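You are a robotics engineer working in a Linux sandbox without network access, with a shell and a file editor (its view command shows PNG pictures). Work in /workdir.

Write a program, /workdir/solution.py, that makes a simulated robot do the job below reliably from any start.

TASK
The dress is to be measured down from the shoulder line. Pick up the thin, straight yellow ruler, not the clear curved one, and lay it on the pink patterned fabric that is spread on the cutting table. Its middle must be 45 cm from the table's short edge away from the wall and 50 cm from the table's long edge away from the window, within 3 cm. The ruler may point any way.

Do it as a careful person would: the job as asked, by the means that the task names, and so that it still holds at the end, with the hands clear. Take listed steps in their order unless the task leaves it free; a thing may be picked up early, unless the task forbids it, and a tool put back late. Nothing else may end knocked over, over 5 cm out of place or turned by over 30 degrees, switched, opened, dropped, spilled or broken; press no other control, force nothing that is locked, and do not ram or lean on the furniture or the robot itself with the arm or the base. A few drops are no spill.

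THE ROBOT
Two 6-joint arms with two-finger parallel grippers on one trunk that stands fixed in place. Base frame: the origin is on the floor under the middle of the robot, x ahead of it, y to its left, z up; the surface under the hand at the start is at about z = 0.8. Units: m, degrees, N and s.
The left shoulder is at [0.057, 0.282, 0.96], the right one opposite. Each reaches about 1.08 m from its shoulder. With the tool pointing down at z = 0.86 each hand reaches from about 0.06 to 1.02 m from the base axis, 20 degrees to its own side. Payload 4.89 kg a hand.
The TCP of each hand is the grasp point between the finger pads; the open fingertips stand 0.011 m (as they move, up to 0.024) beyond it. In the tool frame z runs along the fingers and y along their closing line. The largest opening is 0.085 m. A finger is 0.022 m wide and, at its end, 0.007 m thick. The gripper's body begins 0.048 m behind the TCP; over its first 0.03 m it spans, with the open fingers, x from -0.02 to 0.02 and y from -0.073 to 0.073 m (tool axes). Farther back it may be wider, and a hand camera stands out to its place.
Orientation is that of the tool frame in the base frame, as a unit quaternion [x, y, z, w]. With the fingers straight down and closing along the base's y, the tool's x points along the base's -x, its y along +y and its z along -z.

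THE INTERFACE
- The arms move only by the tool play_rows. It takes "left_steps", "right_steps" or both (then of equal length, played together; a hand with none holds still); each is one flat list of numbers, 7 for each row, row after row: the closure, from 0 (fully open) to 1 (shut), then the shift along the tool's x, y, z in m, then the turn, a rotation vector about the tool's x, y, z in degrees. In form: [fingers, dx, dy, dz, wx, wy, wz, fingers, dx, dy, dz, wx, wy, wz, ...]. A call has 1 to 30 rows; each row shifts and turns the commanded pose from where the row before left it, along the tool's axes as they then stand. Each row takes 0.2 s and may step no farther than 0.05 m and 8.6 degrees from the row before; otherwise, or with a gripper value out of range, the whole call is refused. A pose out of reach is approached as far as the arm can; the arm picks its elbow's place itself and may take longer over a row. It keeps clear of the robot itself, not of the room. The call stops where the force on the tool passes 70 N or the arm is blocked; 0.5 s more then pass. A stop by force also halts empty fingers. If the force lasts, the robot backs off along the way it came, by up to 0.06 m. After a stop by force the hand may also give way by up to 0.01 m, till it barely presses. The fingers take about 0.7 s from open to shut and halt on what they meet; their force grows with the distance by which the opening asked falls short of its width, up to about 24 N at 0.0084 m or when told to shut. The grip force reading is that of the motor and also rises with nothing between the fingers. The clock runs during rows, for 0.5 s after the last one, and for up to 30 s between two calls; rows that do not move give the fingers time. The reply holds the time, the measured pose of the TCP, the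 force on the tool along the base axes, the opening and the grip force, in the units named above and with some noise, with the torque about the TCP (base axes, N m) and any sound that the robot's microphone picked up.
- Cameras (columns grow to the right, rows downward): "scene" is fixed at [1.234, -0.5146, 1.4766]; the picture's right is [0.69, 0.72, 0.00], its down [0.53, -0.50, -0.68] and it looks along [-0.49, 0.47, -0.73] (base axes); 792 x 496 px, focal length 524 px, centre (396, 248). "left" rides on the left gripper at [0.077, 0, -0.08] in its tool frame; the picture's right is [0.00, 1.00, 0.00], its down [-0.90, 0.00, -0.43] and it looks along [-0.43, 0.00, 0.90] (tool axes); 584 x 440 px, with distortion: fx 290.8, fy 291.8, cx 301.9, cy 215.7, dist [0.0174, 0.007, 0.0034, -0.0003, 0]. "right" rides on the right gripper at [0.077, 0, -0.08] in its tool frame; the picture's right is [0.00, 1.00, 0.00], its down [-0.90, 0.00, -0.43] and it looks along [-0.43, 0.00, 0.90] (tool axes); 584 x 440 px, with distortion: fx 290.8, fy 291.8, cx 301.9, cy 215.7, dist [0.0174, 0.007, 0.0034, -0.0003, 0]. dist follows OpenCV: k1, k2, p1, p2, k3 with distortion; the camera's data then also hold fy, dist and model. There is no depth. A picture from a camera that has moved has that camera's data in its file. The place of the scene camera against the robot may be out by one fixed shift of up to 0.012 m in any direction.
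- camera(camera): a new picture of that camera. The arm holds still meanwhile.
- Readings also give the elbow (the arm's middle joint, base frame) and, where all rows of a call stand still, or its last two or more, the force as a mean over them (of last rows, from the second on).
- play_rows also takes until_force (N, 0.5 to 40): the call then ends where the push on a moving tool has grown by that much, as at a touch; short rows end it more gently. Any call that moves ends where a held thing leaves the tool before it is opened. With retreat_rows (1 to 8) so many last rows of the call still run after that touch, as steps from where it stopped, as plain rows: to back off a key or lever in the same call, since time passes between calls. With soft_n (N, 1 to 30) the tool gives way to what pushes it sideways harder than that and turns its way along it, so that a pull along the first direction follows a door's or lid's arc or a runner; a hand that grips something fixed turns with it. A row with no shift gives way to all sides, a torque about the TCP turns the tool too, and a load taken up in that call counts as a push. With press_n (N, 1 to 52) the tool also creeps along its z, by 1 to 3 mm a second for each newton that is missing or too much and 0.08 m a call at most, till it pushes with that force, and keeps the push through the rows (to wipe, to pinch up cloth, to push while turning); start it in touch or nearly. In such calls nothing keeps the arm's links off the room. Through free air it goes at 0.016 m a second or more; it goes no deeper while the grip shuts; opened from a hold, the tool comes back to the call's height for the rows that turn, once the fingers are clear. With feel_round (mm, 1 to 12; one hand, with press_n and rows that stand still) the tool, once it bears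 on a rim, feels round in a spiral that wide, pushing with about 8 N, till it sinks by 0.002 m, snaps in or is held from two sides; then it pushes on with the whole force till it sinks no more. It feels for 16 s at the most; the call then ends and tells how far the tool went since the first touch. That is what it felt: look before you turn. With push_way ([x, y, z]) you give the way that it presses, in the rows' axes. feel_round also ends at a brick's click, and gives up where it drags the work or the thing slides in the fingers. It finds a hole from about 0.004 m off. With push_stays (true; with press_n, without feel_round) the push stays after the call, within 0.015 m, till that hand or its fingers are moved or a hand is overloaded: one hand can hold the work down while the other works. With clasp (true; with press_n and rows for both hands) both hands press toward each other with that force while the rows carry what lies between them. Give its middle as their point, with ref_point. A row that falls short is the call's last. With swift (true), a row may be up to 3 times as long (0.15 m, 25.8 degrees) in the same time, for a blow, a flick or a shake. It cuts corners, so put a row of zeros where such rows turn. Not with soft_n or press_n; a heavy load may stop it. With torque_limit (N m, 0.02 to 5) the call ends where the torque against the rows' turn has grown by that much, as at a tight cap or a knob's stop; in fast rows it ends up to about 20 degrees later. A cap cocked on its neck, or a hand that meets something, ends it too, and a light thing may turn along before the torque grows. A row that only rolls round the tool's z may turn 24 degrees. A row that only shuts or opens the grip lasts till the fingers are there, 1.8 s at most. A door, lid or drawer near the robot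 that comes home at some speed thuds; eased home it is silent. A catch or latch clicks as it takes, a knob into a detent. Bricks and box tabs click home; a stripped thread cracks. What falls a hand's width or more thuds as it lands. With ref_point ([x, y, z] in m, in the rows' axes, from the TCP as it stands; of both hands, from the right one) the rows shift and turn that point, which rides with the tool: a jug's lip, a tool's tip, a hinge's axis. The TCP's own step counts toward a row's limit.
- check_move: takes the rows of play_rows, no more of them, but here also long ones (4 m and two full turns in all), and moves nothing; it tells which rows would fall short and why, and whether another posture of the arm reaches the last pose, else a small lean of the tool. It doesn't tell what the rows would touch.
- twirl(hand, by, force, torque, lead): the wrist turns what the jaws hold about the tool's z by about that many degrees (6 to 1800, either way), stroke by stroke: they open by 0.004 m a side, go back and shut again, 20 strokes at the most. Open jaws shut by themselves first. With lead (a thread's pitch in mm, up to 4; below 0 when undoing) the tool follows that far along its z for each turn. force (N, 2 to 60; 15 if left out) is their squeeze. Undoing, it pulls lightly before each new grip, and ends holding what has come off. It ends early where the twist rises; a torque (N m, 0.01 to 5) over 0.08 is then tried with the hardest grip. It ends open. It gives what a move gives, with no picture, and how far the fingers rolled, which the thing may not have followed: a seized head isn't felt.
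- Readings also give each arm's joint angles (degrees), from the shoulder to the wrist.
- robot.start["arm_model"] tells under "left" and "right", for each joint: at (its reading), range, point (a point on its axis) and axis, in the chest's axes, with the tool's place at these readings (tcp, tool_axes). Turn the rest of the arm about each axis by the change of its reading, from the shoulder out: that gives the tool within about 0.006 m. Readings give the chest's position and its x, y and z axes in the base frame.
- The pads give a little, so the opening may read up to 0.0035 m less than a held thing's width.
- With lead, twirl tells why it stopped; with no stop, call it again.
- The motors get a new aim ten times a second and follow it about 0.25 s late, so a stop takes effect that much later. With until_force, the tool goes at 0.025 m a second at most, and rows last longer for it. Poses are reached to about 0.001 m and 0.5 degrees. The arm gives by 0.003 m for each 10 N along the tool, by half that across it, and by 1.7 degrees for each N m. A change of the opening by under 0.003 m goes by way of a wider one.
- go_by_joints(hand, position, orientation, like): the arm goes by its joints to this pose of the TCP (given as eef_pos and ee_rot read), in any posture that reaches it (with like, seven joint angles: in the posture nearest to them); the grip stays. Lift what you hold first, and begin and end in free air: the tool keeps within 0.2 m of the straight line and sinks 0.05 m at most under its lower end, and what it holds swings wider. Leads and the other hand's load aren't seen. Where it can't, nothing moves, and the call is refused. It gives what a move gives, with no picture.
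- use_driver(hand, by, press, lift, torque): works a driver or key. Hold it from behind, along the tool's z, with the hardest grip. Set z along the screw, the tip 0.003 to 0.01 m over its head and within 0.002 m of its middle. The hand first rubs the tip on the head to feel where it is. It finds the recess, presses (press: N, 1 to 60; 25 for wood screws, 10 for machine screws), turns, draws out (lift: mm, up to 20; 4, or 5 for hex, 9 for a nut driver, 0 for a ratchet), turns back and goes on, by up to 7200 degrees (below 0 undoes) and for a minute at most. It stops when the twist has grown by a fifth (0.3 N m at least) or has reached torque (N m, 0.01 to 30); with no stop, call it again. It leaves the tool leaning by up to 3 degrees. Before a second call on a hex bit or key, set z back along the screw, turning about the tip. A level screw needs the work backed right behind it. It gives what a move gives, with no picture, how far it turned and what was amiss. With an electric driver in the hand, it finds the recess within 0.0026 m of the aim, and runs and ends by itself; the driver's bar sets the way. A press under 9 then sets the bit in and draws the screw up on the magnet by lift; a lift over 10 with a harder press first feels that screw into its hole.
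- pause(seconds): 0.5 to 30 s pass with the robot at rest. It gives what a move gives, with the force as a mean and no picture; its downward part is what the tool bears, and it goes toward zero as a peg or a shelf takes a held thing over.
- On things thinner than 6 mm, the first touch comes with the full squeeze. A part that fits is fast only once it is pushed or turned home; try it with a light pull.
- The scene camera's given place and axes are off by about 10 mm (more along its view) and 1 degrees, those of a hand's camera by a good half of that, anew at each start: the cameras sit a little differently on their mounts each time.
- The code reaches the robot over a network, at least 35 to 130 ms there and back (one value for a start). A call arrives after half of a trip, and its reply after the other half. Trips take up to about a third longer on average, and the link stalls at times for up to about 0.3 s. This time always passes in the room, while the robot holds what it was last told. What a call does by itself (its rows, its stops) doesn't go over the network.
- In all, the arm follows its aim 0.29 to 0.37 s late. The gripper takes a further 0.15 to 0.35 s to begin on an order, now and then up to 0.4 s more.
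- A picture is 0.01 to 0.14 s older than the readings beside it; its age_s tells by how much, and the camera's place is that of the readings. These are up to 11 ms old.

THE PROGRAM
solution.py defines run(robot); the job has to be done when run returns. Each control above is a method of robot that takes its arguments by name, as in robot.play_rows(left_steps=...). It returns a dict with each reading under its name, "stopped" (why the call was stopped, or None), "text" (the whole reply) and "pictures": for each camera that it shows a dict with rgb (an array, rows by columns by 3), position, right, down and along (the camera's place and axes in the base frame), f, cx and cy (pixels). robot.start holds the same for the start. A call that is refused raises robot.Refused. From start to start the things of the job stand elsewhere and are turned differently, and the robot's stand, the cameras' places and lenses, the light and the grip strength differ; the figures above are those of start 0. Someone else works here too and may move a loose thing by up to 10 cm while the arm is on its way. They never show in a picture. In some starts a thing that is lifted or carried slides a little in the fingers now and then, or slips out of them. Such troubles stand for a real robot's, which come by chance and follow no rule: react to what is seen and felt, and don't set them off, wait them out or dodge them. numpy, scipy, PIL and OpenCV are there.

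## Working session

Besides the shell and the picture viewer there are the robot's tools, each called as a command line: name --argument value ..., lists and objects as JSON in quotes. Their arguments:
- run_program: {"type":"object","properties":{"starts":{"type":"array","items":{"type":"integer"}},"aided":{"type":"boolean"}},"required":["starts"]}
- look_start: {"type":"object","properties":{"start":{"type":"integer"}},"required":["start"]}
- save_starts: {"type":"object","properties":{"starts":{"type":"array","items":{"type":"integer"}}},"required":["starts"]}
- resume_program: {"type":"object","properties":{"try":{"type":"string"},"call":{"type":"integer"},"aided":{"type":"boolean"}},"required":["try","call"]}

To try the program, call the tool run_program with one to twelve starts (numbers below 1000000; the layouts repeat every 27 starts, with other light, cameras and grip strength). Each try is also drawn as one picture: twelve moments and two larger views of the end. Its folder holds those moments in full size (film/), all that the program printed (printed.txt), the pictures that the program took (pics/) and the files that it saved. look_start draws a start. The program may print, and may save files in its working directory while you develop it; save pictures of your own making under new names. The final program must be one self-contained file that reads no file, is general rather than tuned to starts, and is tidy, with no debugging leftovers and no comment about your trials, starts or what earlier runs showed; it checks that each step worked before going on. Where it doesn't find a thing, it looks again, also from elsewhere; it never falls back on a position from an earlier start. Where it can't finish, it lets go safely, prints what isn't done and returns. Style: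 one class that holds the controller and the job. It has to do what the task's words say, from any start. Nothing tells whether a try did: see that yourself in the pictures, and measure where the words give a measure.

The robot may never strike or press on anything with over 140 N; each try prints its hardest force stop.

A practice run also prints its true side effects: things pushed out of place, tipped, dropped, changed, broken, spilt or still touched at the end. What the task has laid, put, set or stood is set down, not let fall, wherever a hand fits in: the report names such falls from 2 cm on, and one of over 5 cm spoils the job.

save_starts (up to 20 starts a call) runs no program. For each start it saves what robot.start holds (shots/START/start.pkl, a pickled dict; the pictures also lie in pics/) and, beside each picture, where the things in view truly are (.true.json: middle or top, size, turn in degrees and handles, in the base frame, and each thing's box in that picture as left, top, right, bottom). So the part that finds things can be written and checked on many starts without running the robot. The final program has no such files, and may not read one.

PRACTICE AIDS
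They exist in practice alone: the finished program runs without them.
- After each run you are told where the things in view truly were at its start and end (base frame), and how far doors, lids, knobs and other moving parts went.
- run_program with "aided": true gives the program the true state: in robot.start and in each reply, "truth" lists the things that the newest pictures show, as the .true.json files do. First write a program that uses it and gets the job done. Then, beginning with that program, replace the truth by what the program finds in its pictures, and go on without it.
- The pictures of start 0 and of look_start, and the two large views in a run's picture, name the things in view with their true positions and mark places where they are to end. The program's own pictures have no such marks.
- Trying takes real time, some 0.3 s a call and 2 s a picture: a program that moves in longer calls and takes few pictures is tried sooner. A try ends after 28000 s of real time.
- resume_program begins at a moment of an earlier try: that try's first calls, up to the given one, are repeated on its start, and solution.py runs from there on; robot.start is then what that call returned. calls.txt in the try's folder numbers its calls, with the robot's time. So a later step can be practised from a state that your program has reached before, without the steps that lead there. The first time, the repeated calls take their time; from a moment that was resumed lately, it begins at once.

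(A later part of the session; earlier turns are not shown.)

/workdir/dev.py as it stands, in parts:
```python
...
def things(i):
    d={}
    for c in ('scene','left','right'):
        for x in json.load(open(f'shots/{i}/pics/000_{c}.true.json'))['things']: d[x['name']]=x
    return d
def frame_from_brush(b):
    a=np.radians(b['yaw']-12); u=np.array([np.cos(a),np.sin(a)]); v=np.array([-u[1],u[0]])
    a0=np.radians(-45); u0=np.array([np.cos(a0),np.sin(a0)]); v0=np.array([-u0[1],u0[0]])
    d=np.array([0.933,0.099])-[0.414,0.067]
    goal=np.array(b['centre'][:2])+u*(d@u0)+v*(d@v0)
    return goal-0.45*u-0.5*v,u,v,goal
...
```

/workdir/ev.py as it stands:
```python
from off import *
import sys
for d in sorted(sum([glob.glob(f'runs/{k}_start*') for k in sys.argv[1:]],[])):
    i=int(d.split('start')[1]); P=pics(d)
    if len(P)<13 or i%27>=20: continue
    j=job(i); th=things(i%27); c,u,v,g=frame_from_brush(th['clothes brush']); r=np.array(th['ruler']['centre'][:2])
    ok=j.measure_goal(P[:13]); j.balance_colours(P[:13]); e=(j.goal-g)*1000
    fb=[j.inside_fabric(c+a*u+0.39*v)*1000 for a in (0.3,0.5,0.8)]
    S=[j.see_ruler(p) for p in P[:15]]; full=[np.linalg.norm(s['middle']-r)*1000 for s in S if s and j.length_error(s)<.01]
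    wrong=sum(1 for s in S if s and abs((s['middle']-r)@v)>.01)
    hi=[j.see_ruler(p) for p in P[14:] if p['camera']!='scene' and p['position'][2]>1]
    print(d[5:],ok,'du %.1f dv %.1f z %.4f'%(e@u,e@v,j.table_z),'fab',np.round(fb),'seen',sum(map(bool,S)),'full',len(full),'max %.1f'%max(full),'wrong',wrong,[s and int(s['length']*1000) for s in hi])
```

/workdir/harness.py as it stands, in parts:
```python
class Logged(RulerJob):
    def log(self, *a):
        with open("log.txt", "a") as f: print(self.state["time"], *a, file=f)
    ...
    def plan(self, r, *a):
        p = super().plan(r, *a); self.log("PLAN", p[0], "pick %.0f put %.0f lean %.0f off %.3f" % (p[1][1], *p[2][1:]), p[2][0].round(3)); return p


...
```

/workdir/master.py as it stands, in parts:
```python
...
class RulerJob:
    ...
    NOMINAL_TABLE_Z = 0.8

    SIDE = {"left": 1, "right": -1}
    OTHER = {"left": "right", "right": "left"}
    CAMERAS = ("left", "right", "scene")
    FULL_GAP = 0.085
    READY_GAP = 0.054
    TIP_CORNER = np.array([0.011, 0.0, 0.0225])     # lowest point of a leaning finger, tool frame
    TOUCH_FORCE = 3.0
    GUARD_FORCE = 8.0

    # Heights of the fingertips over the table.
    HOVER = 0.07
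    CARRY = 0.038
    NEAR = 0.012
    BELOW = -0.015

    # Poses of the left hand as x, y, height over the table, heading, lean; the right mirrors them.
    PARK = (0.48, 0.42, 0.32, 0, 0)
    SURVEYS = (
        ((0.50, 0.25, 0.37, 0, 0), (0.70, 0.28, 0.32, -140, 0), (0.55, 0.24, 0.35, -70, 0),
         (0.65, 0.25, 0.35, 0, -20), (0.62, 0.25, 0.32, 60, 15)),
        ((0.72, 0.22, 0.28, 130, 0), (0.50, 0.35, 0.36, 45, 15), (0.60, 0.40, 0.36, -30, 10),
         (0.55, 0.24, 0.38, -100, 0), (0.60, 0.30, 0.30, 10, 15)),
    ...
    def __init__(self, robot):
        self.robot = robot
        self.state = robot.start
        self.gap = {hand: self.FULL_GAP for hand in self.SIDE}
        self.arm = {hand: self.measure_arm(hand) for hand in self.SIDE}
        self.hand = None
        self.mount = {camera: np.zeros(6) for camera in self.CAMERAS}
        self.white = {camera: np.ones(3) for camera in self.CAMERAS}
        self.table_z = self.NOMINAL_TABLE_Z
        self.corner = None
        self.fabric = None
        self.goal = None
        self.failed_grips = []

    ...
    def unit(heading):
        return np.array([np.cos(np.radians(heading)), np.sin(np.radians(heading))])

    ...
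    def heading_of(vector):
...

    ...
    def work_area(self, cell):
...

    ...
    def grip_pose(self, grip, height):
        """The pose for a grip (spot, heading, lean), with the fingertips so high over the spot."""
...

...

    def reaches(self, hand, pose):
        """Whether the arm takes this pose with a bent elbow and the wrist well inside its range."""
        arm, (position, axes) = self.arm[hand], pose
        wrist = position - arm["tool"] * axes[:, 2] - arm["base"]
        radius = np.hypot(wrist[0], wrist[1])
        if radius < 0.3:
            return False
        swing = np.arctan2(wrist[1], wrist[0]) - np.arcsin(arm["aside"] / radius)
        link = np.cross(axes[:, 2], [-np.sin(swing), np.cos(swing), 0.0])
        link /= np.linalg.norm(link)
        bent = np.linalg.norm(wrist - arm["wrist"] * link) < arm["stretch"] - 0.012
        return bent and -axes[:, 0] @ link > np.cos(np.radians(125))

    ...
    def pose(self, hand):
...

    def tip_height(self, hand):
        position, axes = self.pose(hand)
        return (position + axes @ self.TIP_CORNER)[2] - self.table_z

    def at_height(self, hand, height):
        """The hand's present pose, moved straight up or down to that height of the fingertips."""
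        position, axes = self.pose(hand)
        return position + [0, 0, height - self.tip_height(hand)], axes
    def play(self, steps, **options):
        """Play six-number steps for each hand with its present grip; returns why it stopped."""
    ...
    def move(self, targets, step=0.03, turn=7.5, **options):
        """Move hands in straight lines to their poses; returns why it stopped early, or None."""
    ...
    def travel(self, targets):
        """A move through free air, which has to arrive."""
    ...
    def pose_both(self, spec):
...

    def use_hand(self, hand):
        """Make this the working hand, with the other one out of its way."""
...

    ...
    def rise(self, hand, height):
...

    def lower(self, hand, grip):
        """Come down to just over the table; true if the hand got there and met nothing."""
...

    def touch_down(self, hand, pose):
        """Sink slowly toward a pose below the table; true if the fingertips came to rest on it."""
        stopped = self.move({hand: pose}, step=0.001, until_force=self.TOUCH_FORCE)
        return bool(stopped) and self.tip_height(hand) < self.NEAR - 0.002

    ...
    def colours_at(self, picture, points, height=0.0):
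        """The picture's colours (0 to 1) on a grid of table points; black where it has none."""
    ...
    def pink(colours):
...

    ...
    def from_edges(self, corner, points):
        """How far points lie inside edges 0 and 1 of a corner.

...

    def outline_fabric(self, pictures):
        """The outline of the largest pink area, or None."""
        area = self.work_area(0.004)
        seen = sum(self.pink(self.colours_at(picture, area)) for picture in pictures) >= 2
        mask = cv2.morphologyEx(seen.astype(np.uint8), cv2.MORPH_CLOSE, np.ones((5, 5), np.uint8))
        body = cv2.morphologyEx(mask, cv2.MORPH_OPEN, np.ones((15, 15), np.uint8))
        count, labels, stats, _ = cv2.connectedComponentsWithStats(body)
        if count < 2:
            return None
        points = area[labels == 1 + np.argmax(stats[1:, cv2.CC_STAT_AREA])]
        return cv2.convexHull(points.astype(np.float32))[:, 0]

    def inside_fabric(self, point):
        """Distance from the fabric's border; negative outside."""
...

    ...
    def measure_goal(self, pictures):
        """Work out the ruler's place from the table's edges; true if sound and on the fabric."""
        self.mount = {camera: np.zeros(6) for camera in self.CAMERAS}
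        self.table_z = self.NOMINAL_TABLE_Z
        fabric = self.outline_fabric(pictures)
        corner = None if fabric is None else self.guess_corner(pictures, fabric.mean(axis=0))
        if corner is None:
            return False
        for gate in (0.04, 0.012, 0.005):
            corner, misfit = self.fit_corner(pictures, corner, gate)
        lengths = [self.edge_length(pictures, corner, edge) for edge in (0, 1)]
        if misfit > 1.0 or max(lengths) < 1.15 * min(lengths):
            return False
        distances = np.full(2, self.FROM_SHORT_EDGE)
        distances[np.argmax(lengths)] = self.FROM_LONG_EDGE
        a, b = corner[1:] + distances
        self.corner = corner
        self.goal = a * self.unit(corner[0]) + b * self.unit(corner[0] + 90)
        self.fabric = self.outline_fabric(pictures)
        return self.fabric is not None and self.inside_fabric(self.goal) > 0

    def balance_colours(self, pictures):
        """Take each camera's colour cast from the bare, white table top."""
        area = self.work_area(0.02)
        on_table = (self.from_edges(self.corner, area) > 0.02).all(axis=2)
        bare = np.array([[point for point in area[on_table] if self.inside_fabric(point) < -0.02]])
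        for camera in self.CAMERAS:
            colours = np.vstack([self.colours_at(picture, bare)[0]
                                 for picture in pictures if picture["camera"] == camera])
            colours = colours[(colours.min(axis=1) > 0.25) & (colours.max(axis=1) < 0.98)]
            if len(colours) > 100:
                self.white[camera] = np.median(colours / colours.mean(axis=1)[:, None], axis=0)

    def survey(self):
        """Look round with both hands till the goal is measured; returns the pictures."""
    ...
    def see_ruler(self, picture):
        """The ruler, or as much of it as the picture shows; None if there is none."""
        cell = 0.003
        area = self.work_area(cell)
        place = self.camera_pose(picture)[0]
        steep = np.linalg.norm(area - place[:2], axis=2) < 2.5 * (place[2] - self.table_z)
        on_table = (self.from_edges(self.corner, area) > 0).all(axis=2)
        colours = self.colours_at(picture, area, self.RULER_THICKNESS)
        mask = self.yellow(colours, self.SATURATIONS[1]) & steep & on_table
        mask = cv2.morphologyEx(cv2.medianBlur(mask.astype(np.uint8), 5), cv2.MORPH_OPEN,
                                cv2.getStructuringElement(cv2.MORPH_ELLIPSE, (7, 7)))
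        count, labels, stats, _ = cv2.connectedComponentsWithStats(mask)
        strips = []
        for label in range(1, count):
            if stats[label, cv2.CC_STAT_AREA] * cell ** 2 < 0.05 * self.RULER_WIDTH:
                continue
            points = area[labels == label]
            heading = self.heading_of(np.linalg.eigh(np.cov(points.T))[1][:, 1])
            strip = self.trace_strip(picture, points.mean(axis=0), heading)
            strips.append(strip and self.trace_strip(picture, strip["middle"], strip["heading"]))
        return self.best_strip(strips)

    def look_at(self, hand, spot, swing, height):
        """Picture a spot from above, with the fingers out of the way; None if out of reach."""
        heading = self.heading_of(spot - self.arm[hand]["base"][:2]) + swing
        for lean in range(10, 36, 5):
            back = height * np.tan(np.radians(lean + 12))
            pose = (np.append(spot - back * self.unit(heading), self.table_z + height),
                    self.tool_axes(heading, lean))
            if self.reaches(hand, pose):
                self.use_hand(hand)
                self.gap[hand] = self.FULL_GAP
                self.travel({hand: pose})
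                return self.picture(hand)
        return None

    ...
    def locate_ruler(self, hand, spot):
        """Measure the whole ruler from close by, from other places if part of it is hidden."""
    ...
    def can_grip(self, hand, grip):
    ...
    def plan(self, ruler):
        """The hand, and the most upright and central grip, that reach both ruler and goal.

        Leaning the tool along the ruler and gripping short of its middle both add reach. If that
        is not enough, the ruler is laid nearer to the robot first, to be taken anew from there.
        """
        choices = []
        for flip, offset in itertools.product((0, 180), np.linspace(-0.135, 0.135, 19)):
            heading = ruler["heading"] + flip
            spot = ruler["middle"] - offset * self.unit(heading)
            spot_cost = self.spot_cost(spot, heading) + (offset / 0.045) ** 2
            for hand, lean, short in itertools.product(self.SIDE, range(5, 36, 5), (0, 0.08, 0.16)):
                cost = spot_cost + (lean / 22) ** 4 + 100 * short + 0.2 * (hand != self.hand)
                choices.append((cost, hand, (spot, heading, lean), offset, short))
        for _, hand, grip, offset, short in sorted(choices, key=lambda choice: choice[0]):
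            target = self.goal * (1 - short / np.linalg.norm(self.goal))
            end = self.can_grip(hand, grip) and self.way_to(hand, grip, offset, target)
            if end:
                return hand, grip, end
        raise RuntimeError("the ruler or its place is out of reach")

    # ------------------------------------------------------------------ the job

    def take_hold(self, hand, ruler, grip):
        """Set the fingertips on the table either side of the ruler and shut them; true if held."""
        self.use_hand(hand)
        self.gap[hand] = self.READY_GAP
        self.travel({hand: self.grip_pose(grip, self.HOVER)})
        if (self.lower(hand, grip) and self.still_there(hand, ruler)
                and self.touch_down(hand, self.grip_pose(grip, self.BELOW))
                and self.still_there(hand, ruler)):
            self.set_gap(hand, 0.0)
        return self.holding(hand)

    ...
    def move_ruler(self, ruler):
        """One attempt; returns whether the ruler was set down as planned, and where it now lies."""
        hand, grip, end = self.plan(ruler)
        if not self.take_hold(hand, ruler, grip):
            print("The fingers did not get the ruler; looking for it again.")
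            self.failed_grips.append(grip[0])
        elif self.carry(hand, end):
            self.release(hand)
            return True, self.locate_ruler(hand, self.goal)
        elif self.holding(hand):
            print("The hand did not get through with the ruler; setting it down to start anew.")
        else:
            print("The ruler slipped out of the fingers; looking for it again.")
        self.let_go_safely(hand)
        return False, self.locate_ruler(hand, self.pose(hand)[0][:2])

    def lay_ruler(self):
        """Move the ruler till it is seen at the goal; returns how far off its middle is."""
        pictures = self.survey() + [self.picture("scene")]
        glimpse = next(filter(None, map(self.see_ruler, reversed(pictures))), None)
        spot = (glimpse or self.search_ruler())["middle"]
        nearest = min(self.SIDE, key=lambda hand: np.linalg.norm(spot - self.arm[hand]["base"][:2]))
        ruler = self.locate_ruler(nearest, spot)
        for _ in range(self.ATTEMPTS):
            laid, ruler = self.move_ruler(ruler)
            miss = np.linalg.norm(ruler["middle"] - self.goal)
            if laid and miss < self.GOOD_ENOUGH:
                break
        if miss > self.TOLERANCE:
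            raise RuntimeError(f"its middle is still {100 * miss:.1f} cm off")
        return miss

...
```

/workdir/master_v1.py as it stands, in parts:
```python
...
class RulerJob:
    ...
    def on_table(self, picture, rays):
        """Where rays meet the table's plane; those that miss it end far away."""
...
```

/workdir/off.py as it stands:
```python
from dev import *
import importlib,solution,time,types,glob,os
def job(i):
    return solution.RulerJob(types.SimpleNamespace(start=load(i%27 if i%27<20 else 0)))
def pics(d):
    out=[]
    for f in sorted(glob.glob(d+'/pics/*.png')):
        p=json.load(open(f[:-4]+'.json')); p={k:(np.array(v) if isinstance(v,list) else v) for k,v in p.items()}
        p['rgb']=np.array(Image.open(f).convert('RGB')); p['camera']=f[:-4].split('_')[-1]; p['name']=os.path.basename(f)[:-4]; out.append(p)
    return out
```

View /workdir/pics/f.png

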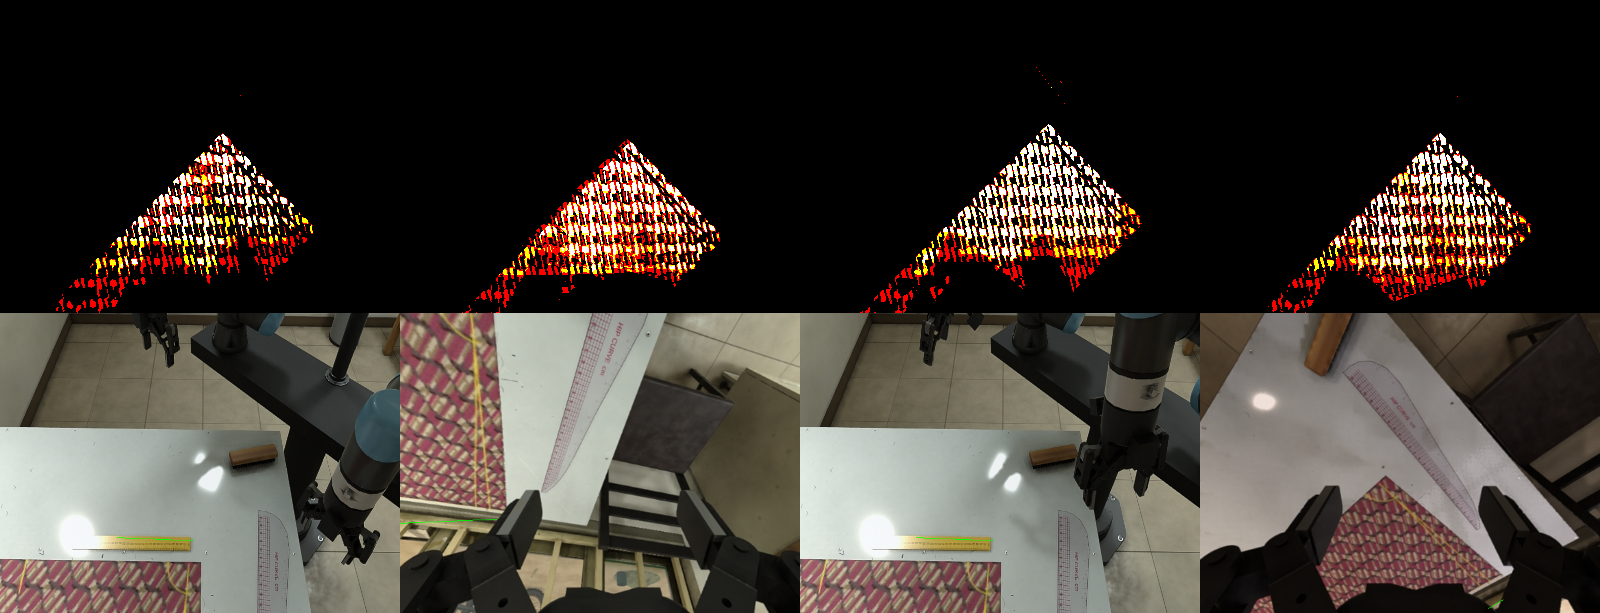

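```bash
cd /workdir; python3 - <<'E'
s=open('master.py').read()
def rep(a,b):
    global s
    assert s.count(a)==1,a
    s=s.replace(a,b)
rep('''        """The outline of the largest pink area, or None."""
        area = self.work_area(0.004)
        seen = sum(self.pink(self.colours_at(picture, area)) for picture in pictures) >= 2
        mask = cv2.morphologyEx(seen.astype(np.uint8), cv2.MORPH_CLOSE, np.ones((5, 5), np.uint8))
        body = cv2.morphologyEx(mask, cv2.MORPH_OPEN, np.ones((15, 15), np.uint8))
        count, labels, stats, _ = cv2.connectedComponentsWithStats(body)
        if count < 2:
            return None
        points = area[labels == 1 + np.argmax(stats[1:, cv2.CC_STAT_AREA])]
''','''        """The outline of the largest group of pink patches in the hands' pictures, or None."""
        area = self.work_area(0.004)
        seen = np.any([self.pink(self.colours_at(picture, area))
                       for picture in pictures if picture["camera"] in self.SIDE], axis=0)
        patches = cv2.morphologyEx(seen.astype(np.uint8), cv2.MORPH_OPEN, np.ones((3, 3), np.uint8))
        if patches.sum() < 500:
            return None
        groups = cv2.connectedComponents(cv2.dilate(patches, np.ones((9, 9), np.uint8)))[1] * patches
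        points = area[groups == np.bincount(groups[groups > 0]).argmax()]
''')
rep('''        self.corner = None
        self.fabric''','''        self.corner = None
        self.extent = None
        self.fabric''')
rep('''        self.corner = corner
''','''        self.corner, self.extent = corner, np.array(lengths[::-1])
''')
rep('''    def outline_fabric(''','''    def on_table(self, points):
        """Which points lie on the part of the table top that has been measured."""
        inside = self.from_edges(self.corner, points)
        return ((inside > 0.01) & (inside < self.extent - 0.05)).all(axis=-1)

    def outline_fabric(''')
rep('''        on_table = (self.from_edges(self.corner, area) > 0.02).all(axis=2)
        bare = np.array([[point for point in area[on_table] if self.inside_fabric(point) < -0.02]])
''','''        bare = np.array([[p for p in area[self.on_table(area)] if self.inside_fabric(p) < -0.02]])
''')
rep('''        on_table = (self.from_edges(self.corner, area) > 0).all(axis=2)
''','')
rep("self.SATURATIONS[1]) & steep & on_table","self.SATURATIONS[0]) & steep & self.on_table(area)")
rep('''        groups = cv2.connectedComponents(cv2.dilate(patches, np.ones((9, 9), np.uint8)))[1] * patches
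''','''        joined = cv2.dilate(patches, np.ones((9, 9), np.uint8))
        groups = cv2.connectedComponents(joined)[1] * patches
''')
open('master.py','w').write(s)
E
cp master.py solution.py; awk 'length>100' master.py; python3 ev.py 004 006
cat > cov.py <<'E'
from off import *
import collections
rng=np.random.default_rng(0); T=[]
for i in (0,1,2,3,5,11,17):
    j=job(i); c,u,v,g=frame_from_brush(things(i)['clothes brush']); j.goal=g; j.hand='right'
    j.fabric=np.array([c+a*u+b*v for a,b in((.26,.39),(1.6,.39),(1.6,.98),(.26,.98))],'f')
    for name in ('start','moved','dropped'):
        C=collections.Counter(); L=[];O=[]
        for k in range(40):
            m=c+rng.uniform(.36,.74)*u+rng.uniform(.26,.372)*v; h=j.heading_of(u)
            if name=='moved': m=m+0.1*j.unit(rng.uniform(0,360)); h+=rng.uniform(-12,12)
            if name=='dropped': m=m+(g-m)*rng.uniform(.5,1.05); h=rng.uniform(-50,40)
            n=0; m0=m
            try:
                while n<4:
                    t=time.time(); hand,gr,end=j.plan({'middle':m,'heading':h}); T.append(time.time()-t); n+=1
                    off=(m-gr[0])@j.unit(gr[1]); m=end[0]+off*j.unit(end[1]); h=end[1]; L.append(gr[2]);O.append(abs(off))
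                    if np.linalg.norm(m-g)<.001: break
                C[n]+=1
            except RuntimeError: C['X']+=1; print('   X',m0.round(3),round(h))
        print(i,name,dict(C),'lean',np.median(L),max(L),'off %.3f %.3f'%(np.median(O),max(O)))
print(max(T),np.mean(T))
E
python3 cov.py
```

```text
004_start0 True du 2.4 dv 0.1 z 0.7982 fab [-8. -8. -9.] seen 12 full 7 max 2.6 wrong 0 [312, 310]
004_start1 True du 2.3 dv -0.7 z 0.7982 fab [-14.  -7. -10.] seen 12 full 7 max 11.0 wrong 0 [312, 310]
004_start11 True du 3.9 dv -0.2 z 0.7972 fab [-5. -5. -7.] seen 9 full 5 max 21.4 wrong 2 [312, 312, 312]
004_start2 True du 2.7 dv 0.2 z 0.7996 fab [-5. -5. -5.] seen 11 full 5 max 2.8 wrong 0 [311, 310]
004_start3 True du 4.5 dv 0.8 z 0.7989 fab [-6. -6. -7.] seen 14 full 11 max 4.5 wrong 0 [312, 310, 312, 311]
004_start4 True du 2.0 dv -1.1 z 0.7982 fab [-5. -5. -7.] seen 9 full 2 max 3.7 wrong 0 [311, 312]
004_start5 True du 1.1 dv -0.7 z 0.7980 fab [-3. -3. -8.] seen 12 full 8 max 7.5 wrong 0 [311, 312]
004_start6 True du 2.3 dv -0.2 z 0.7961 fab [-10.  -7.  -8.] seen 13 full 7 max 1.4 wrong 2 [312, 312, 311, 310]
006_start13 True du 1.4 dv 0.4 z 0.7966 fab [-15.  -7.  -8.] seen 13 full 10 max 4.5 wrong 0 [311, 311, 311, 311, 311, 311, 311, 311, 311]
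006_start19 True du 3.2 dv -0.4 z 0.7996 fab [ -5.  -5. -10.] seen 13 full 10 max 3.5 wrong 0 [311, 310, 310, 311, 310, 310, 310, 310, 310]
006_start5 True du 0.9 dv -0.7 z 0.7992 fab [-3. -3. -8.] seen 12 full 8 max 7.5 wrong 0 [311, 312, 312, 312, 312, 311, 312, 312, 312]
006_start7 True du 2.8 dv 0.6 z 0.7996 fab [-8. -8. -8.] seen 14 full 7 max 2.9 wrong 0 [312, 312, 312, 313, 313, 312, 312, 312, 311]
006_start9 True du 3.2 dv 0.2 z 0.7982 fab [-5. -5. -7.] seen 13 full 9 max 4.5 wrong 0 [312, 312, 312, 312, 311, 312, 311, 312, 311]
   X [ 1.045 -0.197] -45
0 start {1: 39, 'X': 1} lean 20.0 30 off 0.030 0.075
   X [ 1.066 -0.203] -48
   X [ 1.045 -0.198] -55
0 moved {1: 38, 'X': 2} lean 20.0 35 off 0.030 0.120
0 dropped {1: 40} lean 15.0 30 off 0.015 0.075
1 start {1: 40} lean 20.0 25 off 0.015 0.075
1 moved {1: 40} lean 20.0 35 off 0.015 0.120
1 dropped {1: 40} lean 15.0 30 off 0.015 0.075
2 start {1: 40} lean 10.0 25 off 0.000 0.060
   X [ 1.048 -0.228] -49
   X [ 1.035 -0.229] -54
2 moved {1: 38, 'X': 2} lean 7.5 30 off 0.000 0.075
2 dropped {1: 40} lean 5.0 20 off 0.000 0.075
3 start {1: 40} lean 20.0 20 off 0.030 0.030
3 moved {1: 40} lean 20.0 25 off 0.030 0.075
3 dropped {1: 40} lean 20.0 30 off 0.038 0.105
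   X [ 1.068 -0.149] -45
5 start {1: 39, 'X': 1} lean 20.0 35 off 0.015 0.135
   X [ 1.093 -0.159] -42
   X [ 1.056 -0.203] -52
   X [ 1.044 -0.197] -47
   X [ 1.095 -0.123] -47
5 moved {1: 36, 'X': 4} lean 15.0 35 off 0.015 0.135
5 dropped {1: 40} lean 15.0 30 off 0.015 0.105
11 start {1: 40} lean 15.0 35 off 0.030 0.120
   X [ 1.129 -0.188] -34
   X [ 1.09 -0.18] -40
   X [ 1.094 -0.253] -54
   X [ 1.103 -0.185] -36
   X [ 1.08  -0.197] -47
11 moved {1: 35, 'X': 5} lean 20.0 30 off 0.030 0.120
11 dropped {1: 40} lean 20.0 30 off 0.030 0.090
17 start {1: 40} lean 20.0 25 off 0.030 0.060
17 moved {1: 40} lean 20.0 35 off 0.030 0.120
17 dropped {1: 40} lean 20.0 30 off 0.030 0.075
0.17371869087219238 0.035591809243866894
```

```bash
cd /workdir; python3 - <<'E'
s=open('master.py').read()
def rep(a,b):
    global s
    assert s.count(a)==1,a
    s=s.replace(a,b)
rep("    NEAR = 0.012\n","    NEAR = 0.015\n")
rep("self.NEAR - 0.002","self.NEAR - 0.003")
rep('''        """The hand, and the most upright and central grip, that reach both ruler and goal.

        Leaning the tool along the ruler and gripping short of its middle both add reach. If that
        is not enough, the ruler is laid nearer to the robot first, to be taken anew from there.
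''','''        """The hand and its grips at the ruler and at the goal; None if the ruler is out of reach.

        The grip is as upright and central as reach allows: leaning the tool along the ruler and
        gripping short of its middle both add reach. If that is not enough for the goal, the ruler
        is laid short of it first, to be taken anew from there.
''')
rep('''        raise RuntimeError("the ruler or its place is out of reach")
''','''        return None
''')
rep('''    def take_hold(''','''    def draw_nearer(self, ruler):
        """Draw the ruler into reach with shut fingertips on its near end; returns the hand used."""
        ends = [ruler["middle"] + k * self.unit(ruler["heading"]) for k in (-0.12, 0.12)]
        hand, spot = min(itertools.product(self.SIDE, ends),
                         key=lambda pair: np.linalg.norm(self.from_base(*pair)))
        heading = self.heading_of(self.from_base(hand, spot))
        grips = ((spot, heading, lean) for lean in self.LEANS)
        grip = next((grip for grip in grips if self.can_grip(hand, grip)), None)
        if not grip:
            raise RuntimeError("the ruler is out of reach")
        self.use_hand(hand)
        self.gap[hand] = 0.0
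        self.travel({hand: self.grip_pose(grip, self.HOVER)})
        if self.lower(hand, grip) and self.touch_down(hand, self.grip_pose(grip, self.BELOW)):
            position, axes = self.pose(hand)
            pull = np.append(-0.08 * self.unit(heading), -0.0025)
            self.move({hand: (position + [0, 0, pull[2]], axes)})
            self.move({hand: (self.pose(hand)[0] + pull * [1, 1, 0], axes)}, step=0.005,
                      until_force=2 * self.GUARD_FORCE)
        self.rise(hand, self.HOVER)
        return hand

    def take_hold(''')
rep('''            position, axes = self.pose(hand)
            pull = np.append(-0.08 * self.unit(heading), -0.0025)
            self.move({hand: (position + [0, 0, pull[2]], axes)})
            self.move({hand: (self.pose(hand)[0] + pull * [1, 1, 0], axes)}, step=0.005,
                      until_force=2 * self.GUARD_FORCE)
''','''            press, pull = [0, 0, -0.002], np.append(-0.005 * self.unit(heading), 0)
            shifts = np.array([press] + [pull] * 16) @ self.pose(hand)[1]
            self.play({hand: np.pad(shifts, ((0, 0), (0, 3)))}, until_force=2 * self.GUARD_FORCE)
''')
rep('''        hand, grip, end = self.plan(ruler)
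''','''        plan = self.plan(ruler)
        if not plan:
            print("No grip reaches the ruler; drawing it nearer.")
            return False, self.locate_ruler(self.draw_nearer(ruler), ruler["middle"])
        hand, grip, end = plan
''')
rep("range(5, 36, 5), (0","self.LEANS, (0")
rep("for lean in range(10, 36, 5):","for lean in self.LEANS[1:]:")
rep("    TOUCH_FORCE = 3.0\n","    LEANS = range(5, 36, 5)\n    TOUCH_FORCE = 3.0\n")
rep('''    def reaches(''','''    def from_base(self, hand, spot):
        return spot - self.arm[hand]["base"][:2]

    def reaches(''')
rep('self.heading_of(spot - self.arm[hand]["base"][:2]) + swing','self.heading_of(self.from_base(hand, spot)) + swing')
rep('np.linalg.norm(spot - self.arm[hand]["base"][:2]))','np.linalg.norm(self.from_base(hand, spot)))')
open('master.py','w').write(s)
h=open('harness.py').read()
h=h.replace('''p = super().plan(r, *a); self.log("PLAN", p[0], "pick %.0f put %.0f lean %.0f off %.3f" % (p[1][1], *p[2][1:]), p[2][0].round(3)); return p''','''p = super().plan(r, *a); self.log("PLAN", p and "%s pick %.0f put %.0f lean %.0f off %.3f" % (p[0], p[1][1], *p[2][1:], (r["middle"]-p[1][0]) @ self.unit(p[1][1]))); return p
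    def still_there(self, h, r):
        x = super().still_there(h, r); self.log("THERE", x); return x''')
open('harness.py','w').write(h)
E
awk 'length>100' master.py
cat > exp4.py <<'E'


def run(robot):
    j = Logged(robot); j.survey(); hand = "right"
    r = j.locate_ruler(hand, j.see_ruler(j.picture("scene"))["middle"])
    d = j.from_base(hand, r["middle"]); hd = j.heading_of(d); g = (r["middle"], hd - 7, 35); j.gap[hand] = 0
    j.travel({hand: j.grip_pose(g, 0.05)}); j.lower(hand, g); j.touch_down(hand, j.grip_pose(g, -0.015))
    n = int((1.032 - np.linalg.norm(d)) / 0.005)
    sh = np.array([[0, 0, -0.002]] + [np.append(0.005 * j.unit(hd - 8), 0)] * n) @ j.pose(hand)[1]
    j.play({hand: np.pad(sh, ((0, 0), (0, 3)))}); j.rise(hand, 0.05); j.gap[hand] = 0.085; j.pose_both(j.PARK)
    j.run()
E
cat master.py harness.py exp4.py > solution.py
```

```text
(no output)
```

run_program --starts '[11,8]' --aided true

```text
start 11: the program ran to its end; ended at 122 s after 72 calls; force stops 0; side effects: none; picture: runs/007_start11/film.png
truly, at the start (base frame, m): ruler middle [0.998, -0.186, 0.801], turned -45.0 degrees; cutting table top [1.214, -0.033, 0.8], turned -45.0 degrees; clothes brush middle [0.449, 0.032, 0.816], turned -33.0 degrees; curved ruler middle [0.741, 0.283, 0.801], turned -52.0 degrees
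truly, at the end (base frame, m): ruler middle [0.969, 0.061, 0.803], turned 17.0 degrees; cutting table top [1.214, -0.033, 0.8], turned -45.0 degrees; curved ruler middle [0.741, 0.283, 0.801], turned -52.0 degrees
No grip reaches the ruler; drawing it nearer.
Done: the ruler lies on the fabric, 0.8 cm from its place.

start 8: the program ran to its end; ended at 113 s after 65 calls; force stops 0; side effects: none; picture: runs/007_start8/film.png
truly, at the start (base frame, m): ruler middle [0.961, -0.213, 0.801], turned -45.0 degrees; cutting table top [1.179, 0.002, 0.8], turned -45.0 degrees; curved ruler middle [0.682, 0.294, 0.801], turned -52.0 degrees; clothes brush middle [0.414, 0.067, 0.816], turned -33.0 degrees
truly, at the end (base frame, m): ruler middle [0.936, 0.098, 0.803], turned 27.0 degrees; cutting table top [1.179, 0.002, 0.8], turned -45.0 degrees; curved ruler middle [0.682, 0.294, 0.801], turned -52.0 degrees
No grip reaches the ruler; drawing it nearer.
Done: the ruler lies on the fabric, 0.3 cm from its place.
```

```bash
cd /workdir; sed -n '/PLAN None/,$p' runs/007_start11/log.txt | sed 's/stopped in//; s/(.* hand): the force.*/touch/' | cut -c1-140; grep -E 'truth|PLAN|GOAL|see' runs/007_start8/log.txt | uniq -f1 | cut -c1-100; grep GOAL runs/007_start11/log.txt; cat master.py harness.py > solution.py
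```

```text
63.2 PLAN None
66.0 right 9 [0.977, -0.0939, 0.8936] tip 0.8686 roll -0.1 F [-0.2, -0.3, 0.4] gap 0.0 30.9 elb 36.0  
69.1 right 12 [0.9774, -0.0952, 0.839] tip 0.8140 roll -0.1 F [-0.3, -0.6, -0.6] gap 0.0 31.4 elb 38.6  
72.3 right 30 [0.9752, -0.0966, 0.8294] tip 0.8044 roll 0.2 F [-0.2, 0.3, 0.4] gap 0.0 30.4 elb 39.4  row 13 touch
76.4 right 17 [0.9013, -0.1224, 0.829] tip 0.8040 roll 0.2 F [1.1, 0.5, 3.8] gap 0.0 30.4 elb 64.9  
78.3 right 6 [0.9014, -0.1237, 0.8896] tip 0.8646 roll 0.2 F [-0.1, -0.8, -0.6] gap 0.0 31.5 elb 63.1  
80.6 right 8 [0.9057, -0.2183, 1.0961] tip 1.0715 roll 0.1 F [0.3, -0.3, -0.6] gap 0.0852 0.0 elb 35.4  
80.6 truth [([0.986, -0.203, 0.801], -43.0, 0)]
80.6 see right [ 0.9874 -0.2034] 136.5 0.311
80.6 PLAN right pick 317 put 377 lean 25 off 0.045
83.1 right 8 [0.9574, -0.1694, 0.8913] tip 0.8663 roll -0.0 F [0.2, 0.2, 0.2] gap 0.0539 0.0 elb 31.9  
86.0 right 11 [0.9551, -0.1751, 0.8399] tip 0.8149 roll 0.1 F [-0.4, -0.9, -0.1] gap 0.0539 0.0 elb 36.7  
86.0 truth [([0.986, -0.203, 0.801], -43.0, 0)]
86.0 THERE True
90.5 right 30 [0.9554, -0.1728, 0.8229] tip 0.7979 roll 0.1 F [-0.1, -0.4, 1.3] gap 0.0539 0.3 elb 36.7  row 19 touch
90.5 truth [([0.986, -0.203, 0.801], -43.0, 0)]
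90.5 THERE True
92.9 right 6 [0.9552, -0.1729, 0.8256] tip 0.8006 roll 0.1 F [-1.2, -0.5, 5.6] gap 0.0341 40.7 elb 36.8  
94.3 right 3 [0.9539, -0.1732, 0.8561] tip 0.8311 roll -0.0 F [-0.7, -0.5, -1.3] gap 0.0341 40.9 elb 36.1  
98.0 right 15 [0.9306, 0.0484, 0.8611] tip 0.8361 roll 0.3 F [0.5, 0.1, -0.1] gap 0.0341 40.7 elb 29.0  
99.7 right 5 [0.9263, 0.0476, 0.8371] tip 0.8121 roll -0.2 F [0.1, 0.0, -0.1] gap 0.0341 40.7 elb 32.1  
103.2 right 30 [0.928, 0.0486, 0.8274] tip 0.8024 roll -0.2 F [-0.3, 0.2, 0.1] gap 0.0341 40.7 elb 31.3  row 15 touch
105.5 right 6 [0.9281, 0.0486, 0.8274] tip 0.8024 roll -0.2 F [-0.2, -0.2, -0.5] gap 0.0538 0.0 elb 31.3  
107.5 right 6 [0.9258, 0.0492, 0.8908] tip 0.8658 roll -0.2 F [-0.2, -0.6, 0.2] gap 0.0538 0.1 elb 28.8  
109.9 right 8 [0.8362, -0.0102, 1.0963] tip 1.0717 roll 0.2 F [-0.7, -0.2, 0.0] gap 0.0852 0.0 elb 31.2  
109.9 truth [([0.969, 0.061, 0.803], 17.0, 0)]
109.9 see right [0.9647 0.0585] -163.8 0.300
111.5 right 4 [0.7543, 0.0468, 1.136] tip 1.1111 roll -0.1 F [0.0, 0.2, 0.7] gap 0.0852 0.0 elb 44.2  
111.5 truth [([0.969, 0.061, 0.803], 17.0, 0)]
111.5 see right [0.9658 0.0582] -163.8 0.301
113.8 right 7 [0.8681, -0.0705, 1.0589] tip 1.0340 roll -0.1 F [0.1, -0.5, -0.3] gap 0.0852 0.0 elb 41.7  
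113.8 truth [([0.969, 0.061, 0.803], 17.0, 0)]
113.8 see right [0.9647 0.0597] -163.8 0.299
118.3 right 18 [0.4781, -0.4183, 1.1217] tip 1.0992 roll 0.3 F [0.5, -0.5, -0.3] gap 0.0852 0.0 elb 104.4  
122.4 left 17 [0.8489, 0.1047, 1.0943] tip 1.0703 roll 0.2 F [0.0, 0.0, 0.8] gap 0.0851 0.1 elb 32.6  
122.4 truth [([0.969, 0.061, 0.803], 17.0, 0)]
122.4 see left [0.9641 0.0574] -163.8 0.297
2.5 truth [([0.961, -0.213, 0.801], -45.0, 0)]
15.5 GOAL True [0.93399209 0.0979763 ] 0.796855420097818
15.5 truth [([0.961, -0.213, 0.801], -45.0, 0)]
15.5 see scene [ 0.9737 -0.2165] 135.1 0.314
22.8 truth [([0.961, -0.213, 0.801], -45.0, 0)]
22.8 see right [ 0.963  -0.2124] 135.1 0.312
44.4 truth [([1.063, -0.205, 0.801], -45.0, 0)]
57.4 GOAL True [0.9349528  0.09745239] 0.798003801744402
57.4 truth [([1.063, -0.205, 0.801], -45.0, 0)]
57.4 see scene [ 1.0574 -0.1893] 134.9 0.261
64.7 truth [([1.063, -0.205, 0.801], -45.0, 0)]
64.7 see right [ 1.0644 -0.2058] 134.8 0.312
64.7 PLAN None
82.1 truth [([0.989, -0.226, 0.801], -43.0, 0)]
82.1 see right [ 0.9902 -0.2271] 137.3 0.312
82.1 PLAN right pick 317 put 387 lean 25 off 0.030
87.5 truth [([0.989, -0.226, 0.801], -43.0, 0)]
112.5 truth [([0.936, 0.098, 0.803], 27.0, 0)]
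112.5 see right [0.9374 0.0986] -153.0 0.312
15.0 GOAL True [0.97068443 0.06137657] 0.7978562006607879
55.8 GOAL True [0.97092035 0.06095516] 0.7969223595950923
```

run_program --starts '[34,36,10,12,40,14,15,16,17,18,46,38]'

```text
start 34: the program ran to its end; ended at 51 s after 33 calls; force stops 0; side effects: none; picture: runs/008_start34/film.png
truly, at the start (base frame, m): ruler middle [0.757, 0.078, 0.801], turned -45.0 degrees; curved ruler middle [0.643, 0.326, 0.801], turned -52.0 degrees; clothes brush middle [0.378, 0.103, 0.816], turned -33.0 degrees
truly, at the end (base frame, m): ruler middle [0.9, 0.132, 0.803], turned -46.0 degrees; cutting table top [1.143, 0.037, 0.8], turned -45.0 degrees; curved ruler middle [0.643, 0.326, 0.801], turned -52.0 degrees
Done: the ruler lies on the fabric, 0.2 cm from its place.

start 36: the program ran to its end; ended at 63 s after 39 calls; force stops 0; side effects: none; picture: runs/008_start36/film.png
truly, at the start (base frame, m): ruler middle [0.812, 0.0, 0.801], turned -45.0 degrees; cutting table top [1.179, 0.002, 0.8], turned -45.0 degrees; curved ruler middle [0.715, 0.327, 0.801], turned -52.0 degrees; clothes brush middle [0.414, 0.067, 0.816], turned -33.0 degrees
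truly, at the end (base frame, m): ruler middle [0.935, 0.098, 0.803], turned -31.0 degrees; cutting table top [1.179, 0.002, 0.8], turned -45.0 degrees; curved ruler middle [0.715, 0.327, 0.801], turned -52.0 degrees
The fingers did not get the ruler; looking for it again.
Done: the ruler lies on the fabric, 0.1 cm from its place.

start 10: the program ran to its end; ended at 51 s after 33 calls; force stops 0; side effects: none; picture: runs/008_start10/film.png
truly, at the start (base frame, m): ruler middle [0.885, 0.015, 0.801], turned -45.0 degrees; cutting table top [1.214, 0.037, 0.8], turned -45.0 degrees; clothes brush middle [0.449, 0.103, 0.816], turned -33.0 degrees; curved ruler middle [0.802, 0.413, 0.801], turned -52.0 degrees
truly, at the end (base frame, m): ruler middle [0.969, 0.132, 0.803], turned -35.0 degrees; cutting table top [1.214, 0.037, 0.8], turned -45.0 degrees; curved ruler middle [0.802, 0.413, 0.801], turned -52.0 degrees
Done: the ruler lies on the fabric, 0.1 cm from its place.

start 12: the program ran to its end; ended at 118 s after 68 calls; force stops 0; side effects: none; picture: runs/008_start12/film.png
truly, at the start (base frame, m): ruler middle [0.912, -0.212, 0.801], turned -45.0 degrees; clothes brush middle [0.414, 0.067, 0.816], turned -33.0 degrees; curved ruler middle [0.766, 0.378, 0.801], turned -52.0 degrees
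truly, at the end (base frame, m): ruler middle [0.934, 0.098, 0.803], turned 28.0 degrees; cutting table top [1.179, 0.002, 0.8], turned -45.0 degrees; curved ruler middle [0.766, 0.378, 0.801], turned -52.0 degrees
The ruler slipped out of the fingers; looking for it again.
The ruler slipped out of the fingers; looking for it again.
The ruler slipped out of the fingers; looking for it again.
Done: the ruler lies on the fabric, 0.1 cm from its place.

start 40: the program ran to its end; ended at 75 s after 45 calls; force stops 0; side effects: none; picture: runs/008_start40/film.png
truly, at the start (base frame, m): ruler middle [0.776, 0.001, 0.801], turned -45.0 degrees; cutting table top [1.179, 0.002, 0.8], turned -45.0 degrees; curved ruler middle [0.696, 0.308, 0.801], turned -52.0 degrees; clothes brush middle [0.414, 0.067, 0.816], turned -33.0 degrees
truly, at the end (base frame, m): ruler middle [0.934, 0.097, 0.803], turned -46.0 degrees; cutting table top [1.179, 0.002, 0.8], turned -45.0 degrees; curved ruler middle [0.696, 0.308, 0.801], turned -52.0 degrees
The ruler slipped out of the fingers; looking for it again.
Done: the ruler lies on the fabric, 0.2 cm from its place.

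start 14: the program ran to its end; ended at 56 s after 33 calls; force stops 0; side effects: none; picture: runs/008_start14/film.png
truly, at the start (base frame, m): ruler middle [0.895, -0.194, 0.801], turned -45.0 degrees; clothes brush middle [0.414, 0.067, 0.816], turned -33.0 degrees; curved ruler middle [0.68, 0.293, 0.801], turned -52.0 degrees
truly, at the end (base frame, m): ruler middle [0.936, 0.098, 0.803], turned 25.0 degrees; cutting table top [1.179, 0.003, 0.8], turned -45.0 degrees; curved ruler middle [0.68, 0.293, 0.801], turned -52.0 degrees
Done: the ruler lies on the fabric, 0.1 cm from its place.

start 15: the program ran to its end; ended at 54 s after 33 calls; force stops 0; side effects: none; picture: runs/008_start15/film.png
truly, at the start (base frame, m): ruler middle [0.947, -0.243, 0.801], turned -45.0 degrees; cutting table top [1.179, 0.002, 0.8], turned -45.0 degrees; clothes brush middle [0.414, 0.067, 0.816], turned -33.0 degrees; curved ruler middle [0.766, 0.331, 0.801], turned -52.0 degrees
truly, at the end (base frame, m): ruler middle [0.936, 0.1, 0.803], turned 24.0 degrees; cutting table top [1.179, 0.002, 0.8], turned -45.0 degrees; curved ruler middle [0.766, 0.331, 0.801], turned -52.0 degrees
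Done: the ruler lies on the fabric, 0.3 cm from its place.

start 16: the program ran to its end; ended at 108 s after 63 calls; force stops 0; side effects: none; picture: runs/008_start16/film.png
truly, at the start (base frame, m): ruler middle [0.964, -0.263, 0.801], turned -45.0 degrees; cutting table top [1.179, 0.002, 0.8], turned -45.0 degrees; curved ruler middle [0.693, 0.305, 0.801], turned -52.0 degrees; clothes brush middle [0.414, 0.067, 0.816], turned -33.0 degrees
truly, at the end (base frame, m): ruler middle [0.933, 0.097, 0.803], turned 12.0 degrees; cutting table top [1.179, 0.002, 0.8], turned -45.0 degrees; curved ruler middle [0.693, 0.305, 0.801], turned -52.0 degrees
The fingers did not get the ruler; looking for it again.
The ruler slipped out of the fingers; looking for it again.
The ruler slipped out of the fingers; looking for it again.
Done: the ruler lies on the fabric, 0.1 cm from its place.

start 17: the program ran to its end; ended at 103 s after 58 calls; force stops 0; side effects: straight ruler tipped; picture: runs/008_start17/film.png
truly, at the start (base frame, m): ruler middle [0.849, -0.049, 0.801], turned -90.0 degrees; cutting table top [1.085, -0.182, 0.8], turned -90.0 degrees; clothes brush middle [0.59, 0.405, 0.816], turned -78.0 degrees
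truly, at the end (base frame, m): ruler middle [0.978, 0.058, 0.803], turned -134.0 degrees; cutting table top [1.085, -0.182, 0.8], turned -90.0 degrees; clothes brush middle [0.59, 0.405, 0.816], turned -78.0 degrees
The ruler slipped out of the fingers; looking for it again.
The ruler slipped out of the fingers; looking for it again.
Done: the ruler lies on the fabric, 0.2 cm from its place.

start 18: the program ran to its end; ended at 56 s after 33 calls; force stops 0; side effects: none; picture: runs/008_start18/film.png
truly, at the start (base frame, m): ruler middle [0.936, -0.199, 0.801], turned -45.0 degrees; cutting table top [1.143, 0.037, 0.8], turned -45.0 degrees; clothes brush middle [0.378, 0.103, 0.816], turned -33.0 degrees; curved ruler middle [0.73, 0.413, 0.801], turned -52.0 degrees
truly, at the end (base frame, m): ruler middle [0.9, 0.133, 0.803], turned 15.0 degrees; cutting table top [1.143, 0.037, 0.8], turned -45.0 degrees; curved ruler middle [0.73, 0.413, 0.801], turned -52.0 degrees; clothes brush middle [0.378, 0.103, 0.816], turned -33.0 degrees
Done: the ruler lies on the fabric, 0.1 cm from its place.

start 46: the program ran to its end; ended at 154 s after 89 calls; force stops 0; side effects: none; picture: runs/008_start46/film.png
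truly, at the start (base frame, m): ruler middle [0.675, 0.028, 0.801], turned -45.0 degrees; curved ruler middle [0.732, 0.415, 0.801], turned -52.0 degrees; clothes brush middle [0.378, 0.103, 0.816], turned -33.0 degrees
truly, at the end (base frame, m): ruler middle [0.901, 0.13, 0.803], turned -43.0 degrees; cutting table top [1.143, 0.037, 0.8], turned -45.0 degrees; curved ruler middle [0.732, 0.415, 0.801], turned -52.0 degrees
The ruler slipped out of the fingers; looking for it again.
The fingers did not get the ruler; looking for it again.
The ruler slipped out of the fingers; looking for it again.
The ruler slipped out of the fingers; looking for it again.
The ruler slipped out of the fingers; looking for it again.
Done: the ruler lies on the fabric, 0.3 cm from its place.

start 38: the program ran to its end; ended at 54 s after 33 calls; force stops 0; side effects: none; picture: runs/008_start38/film.png
truly, at the start (base frame, m): ruler middle [0.998, -0.186, 0.801], turned -45.0 degrees; curved ruler middle [0.741, 0.283, 0.801], turned -52.0 degrees; clothes brush middle [0.449, 0.032, 0.816], turned -33.0 degrees
truly, at the end (base frame, m): ruler middle [0.97, 0.061, 0.803], turned -5.0 degrees; cutting table top [1.214, -0.033, 0.8], turned -45.0 degrees; curved ruler middle [0.741, 0.283, 0.801], turned -52.0 degrees
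Done: the ruler lies on the fabric, 0.1 cm from its place.
```

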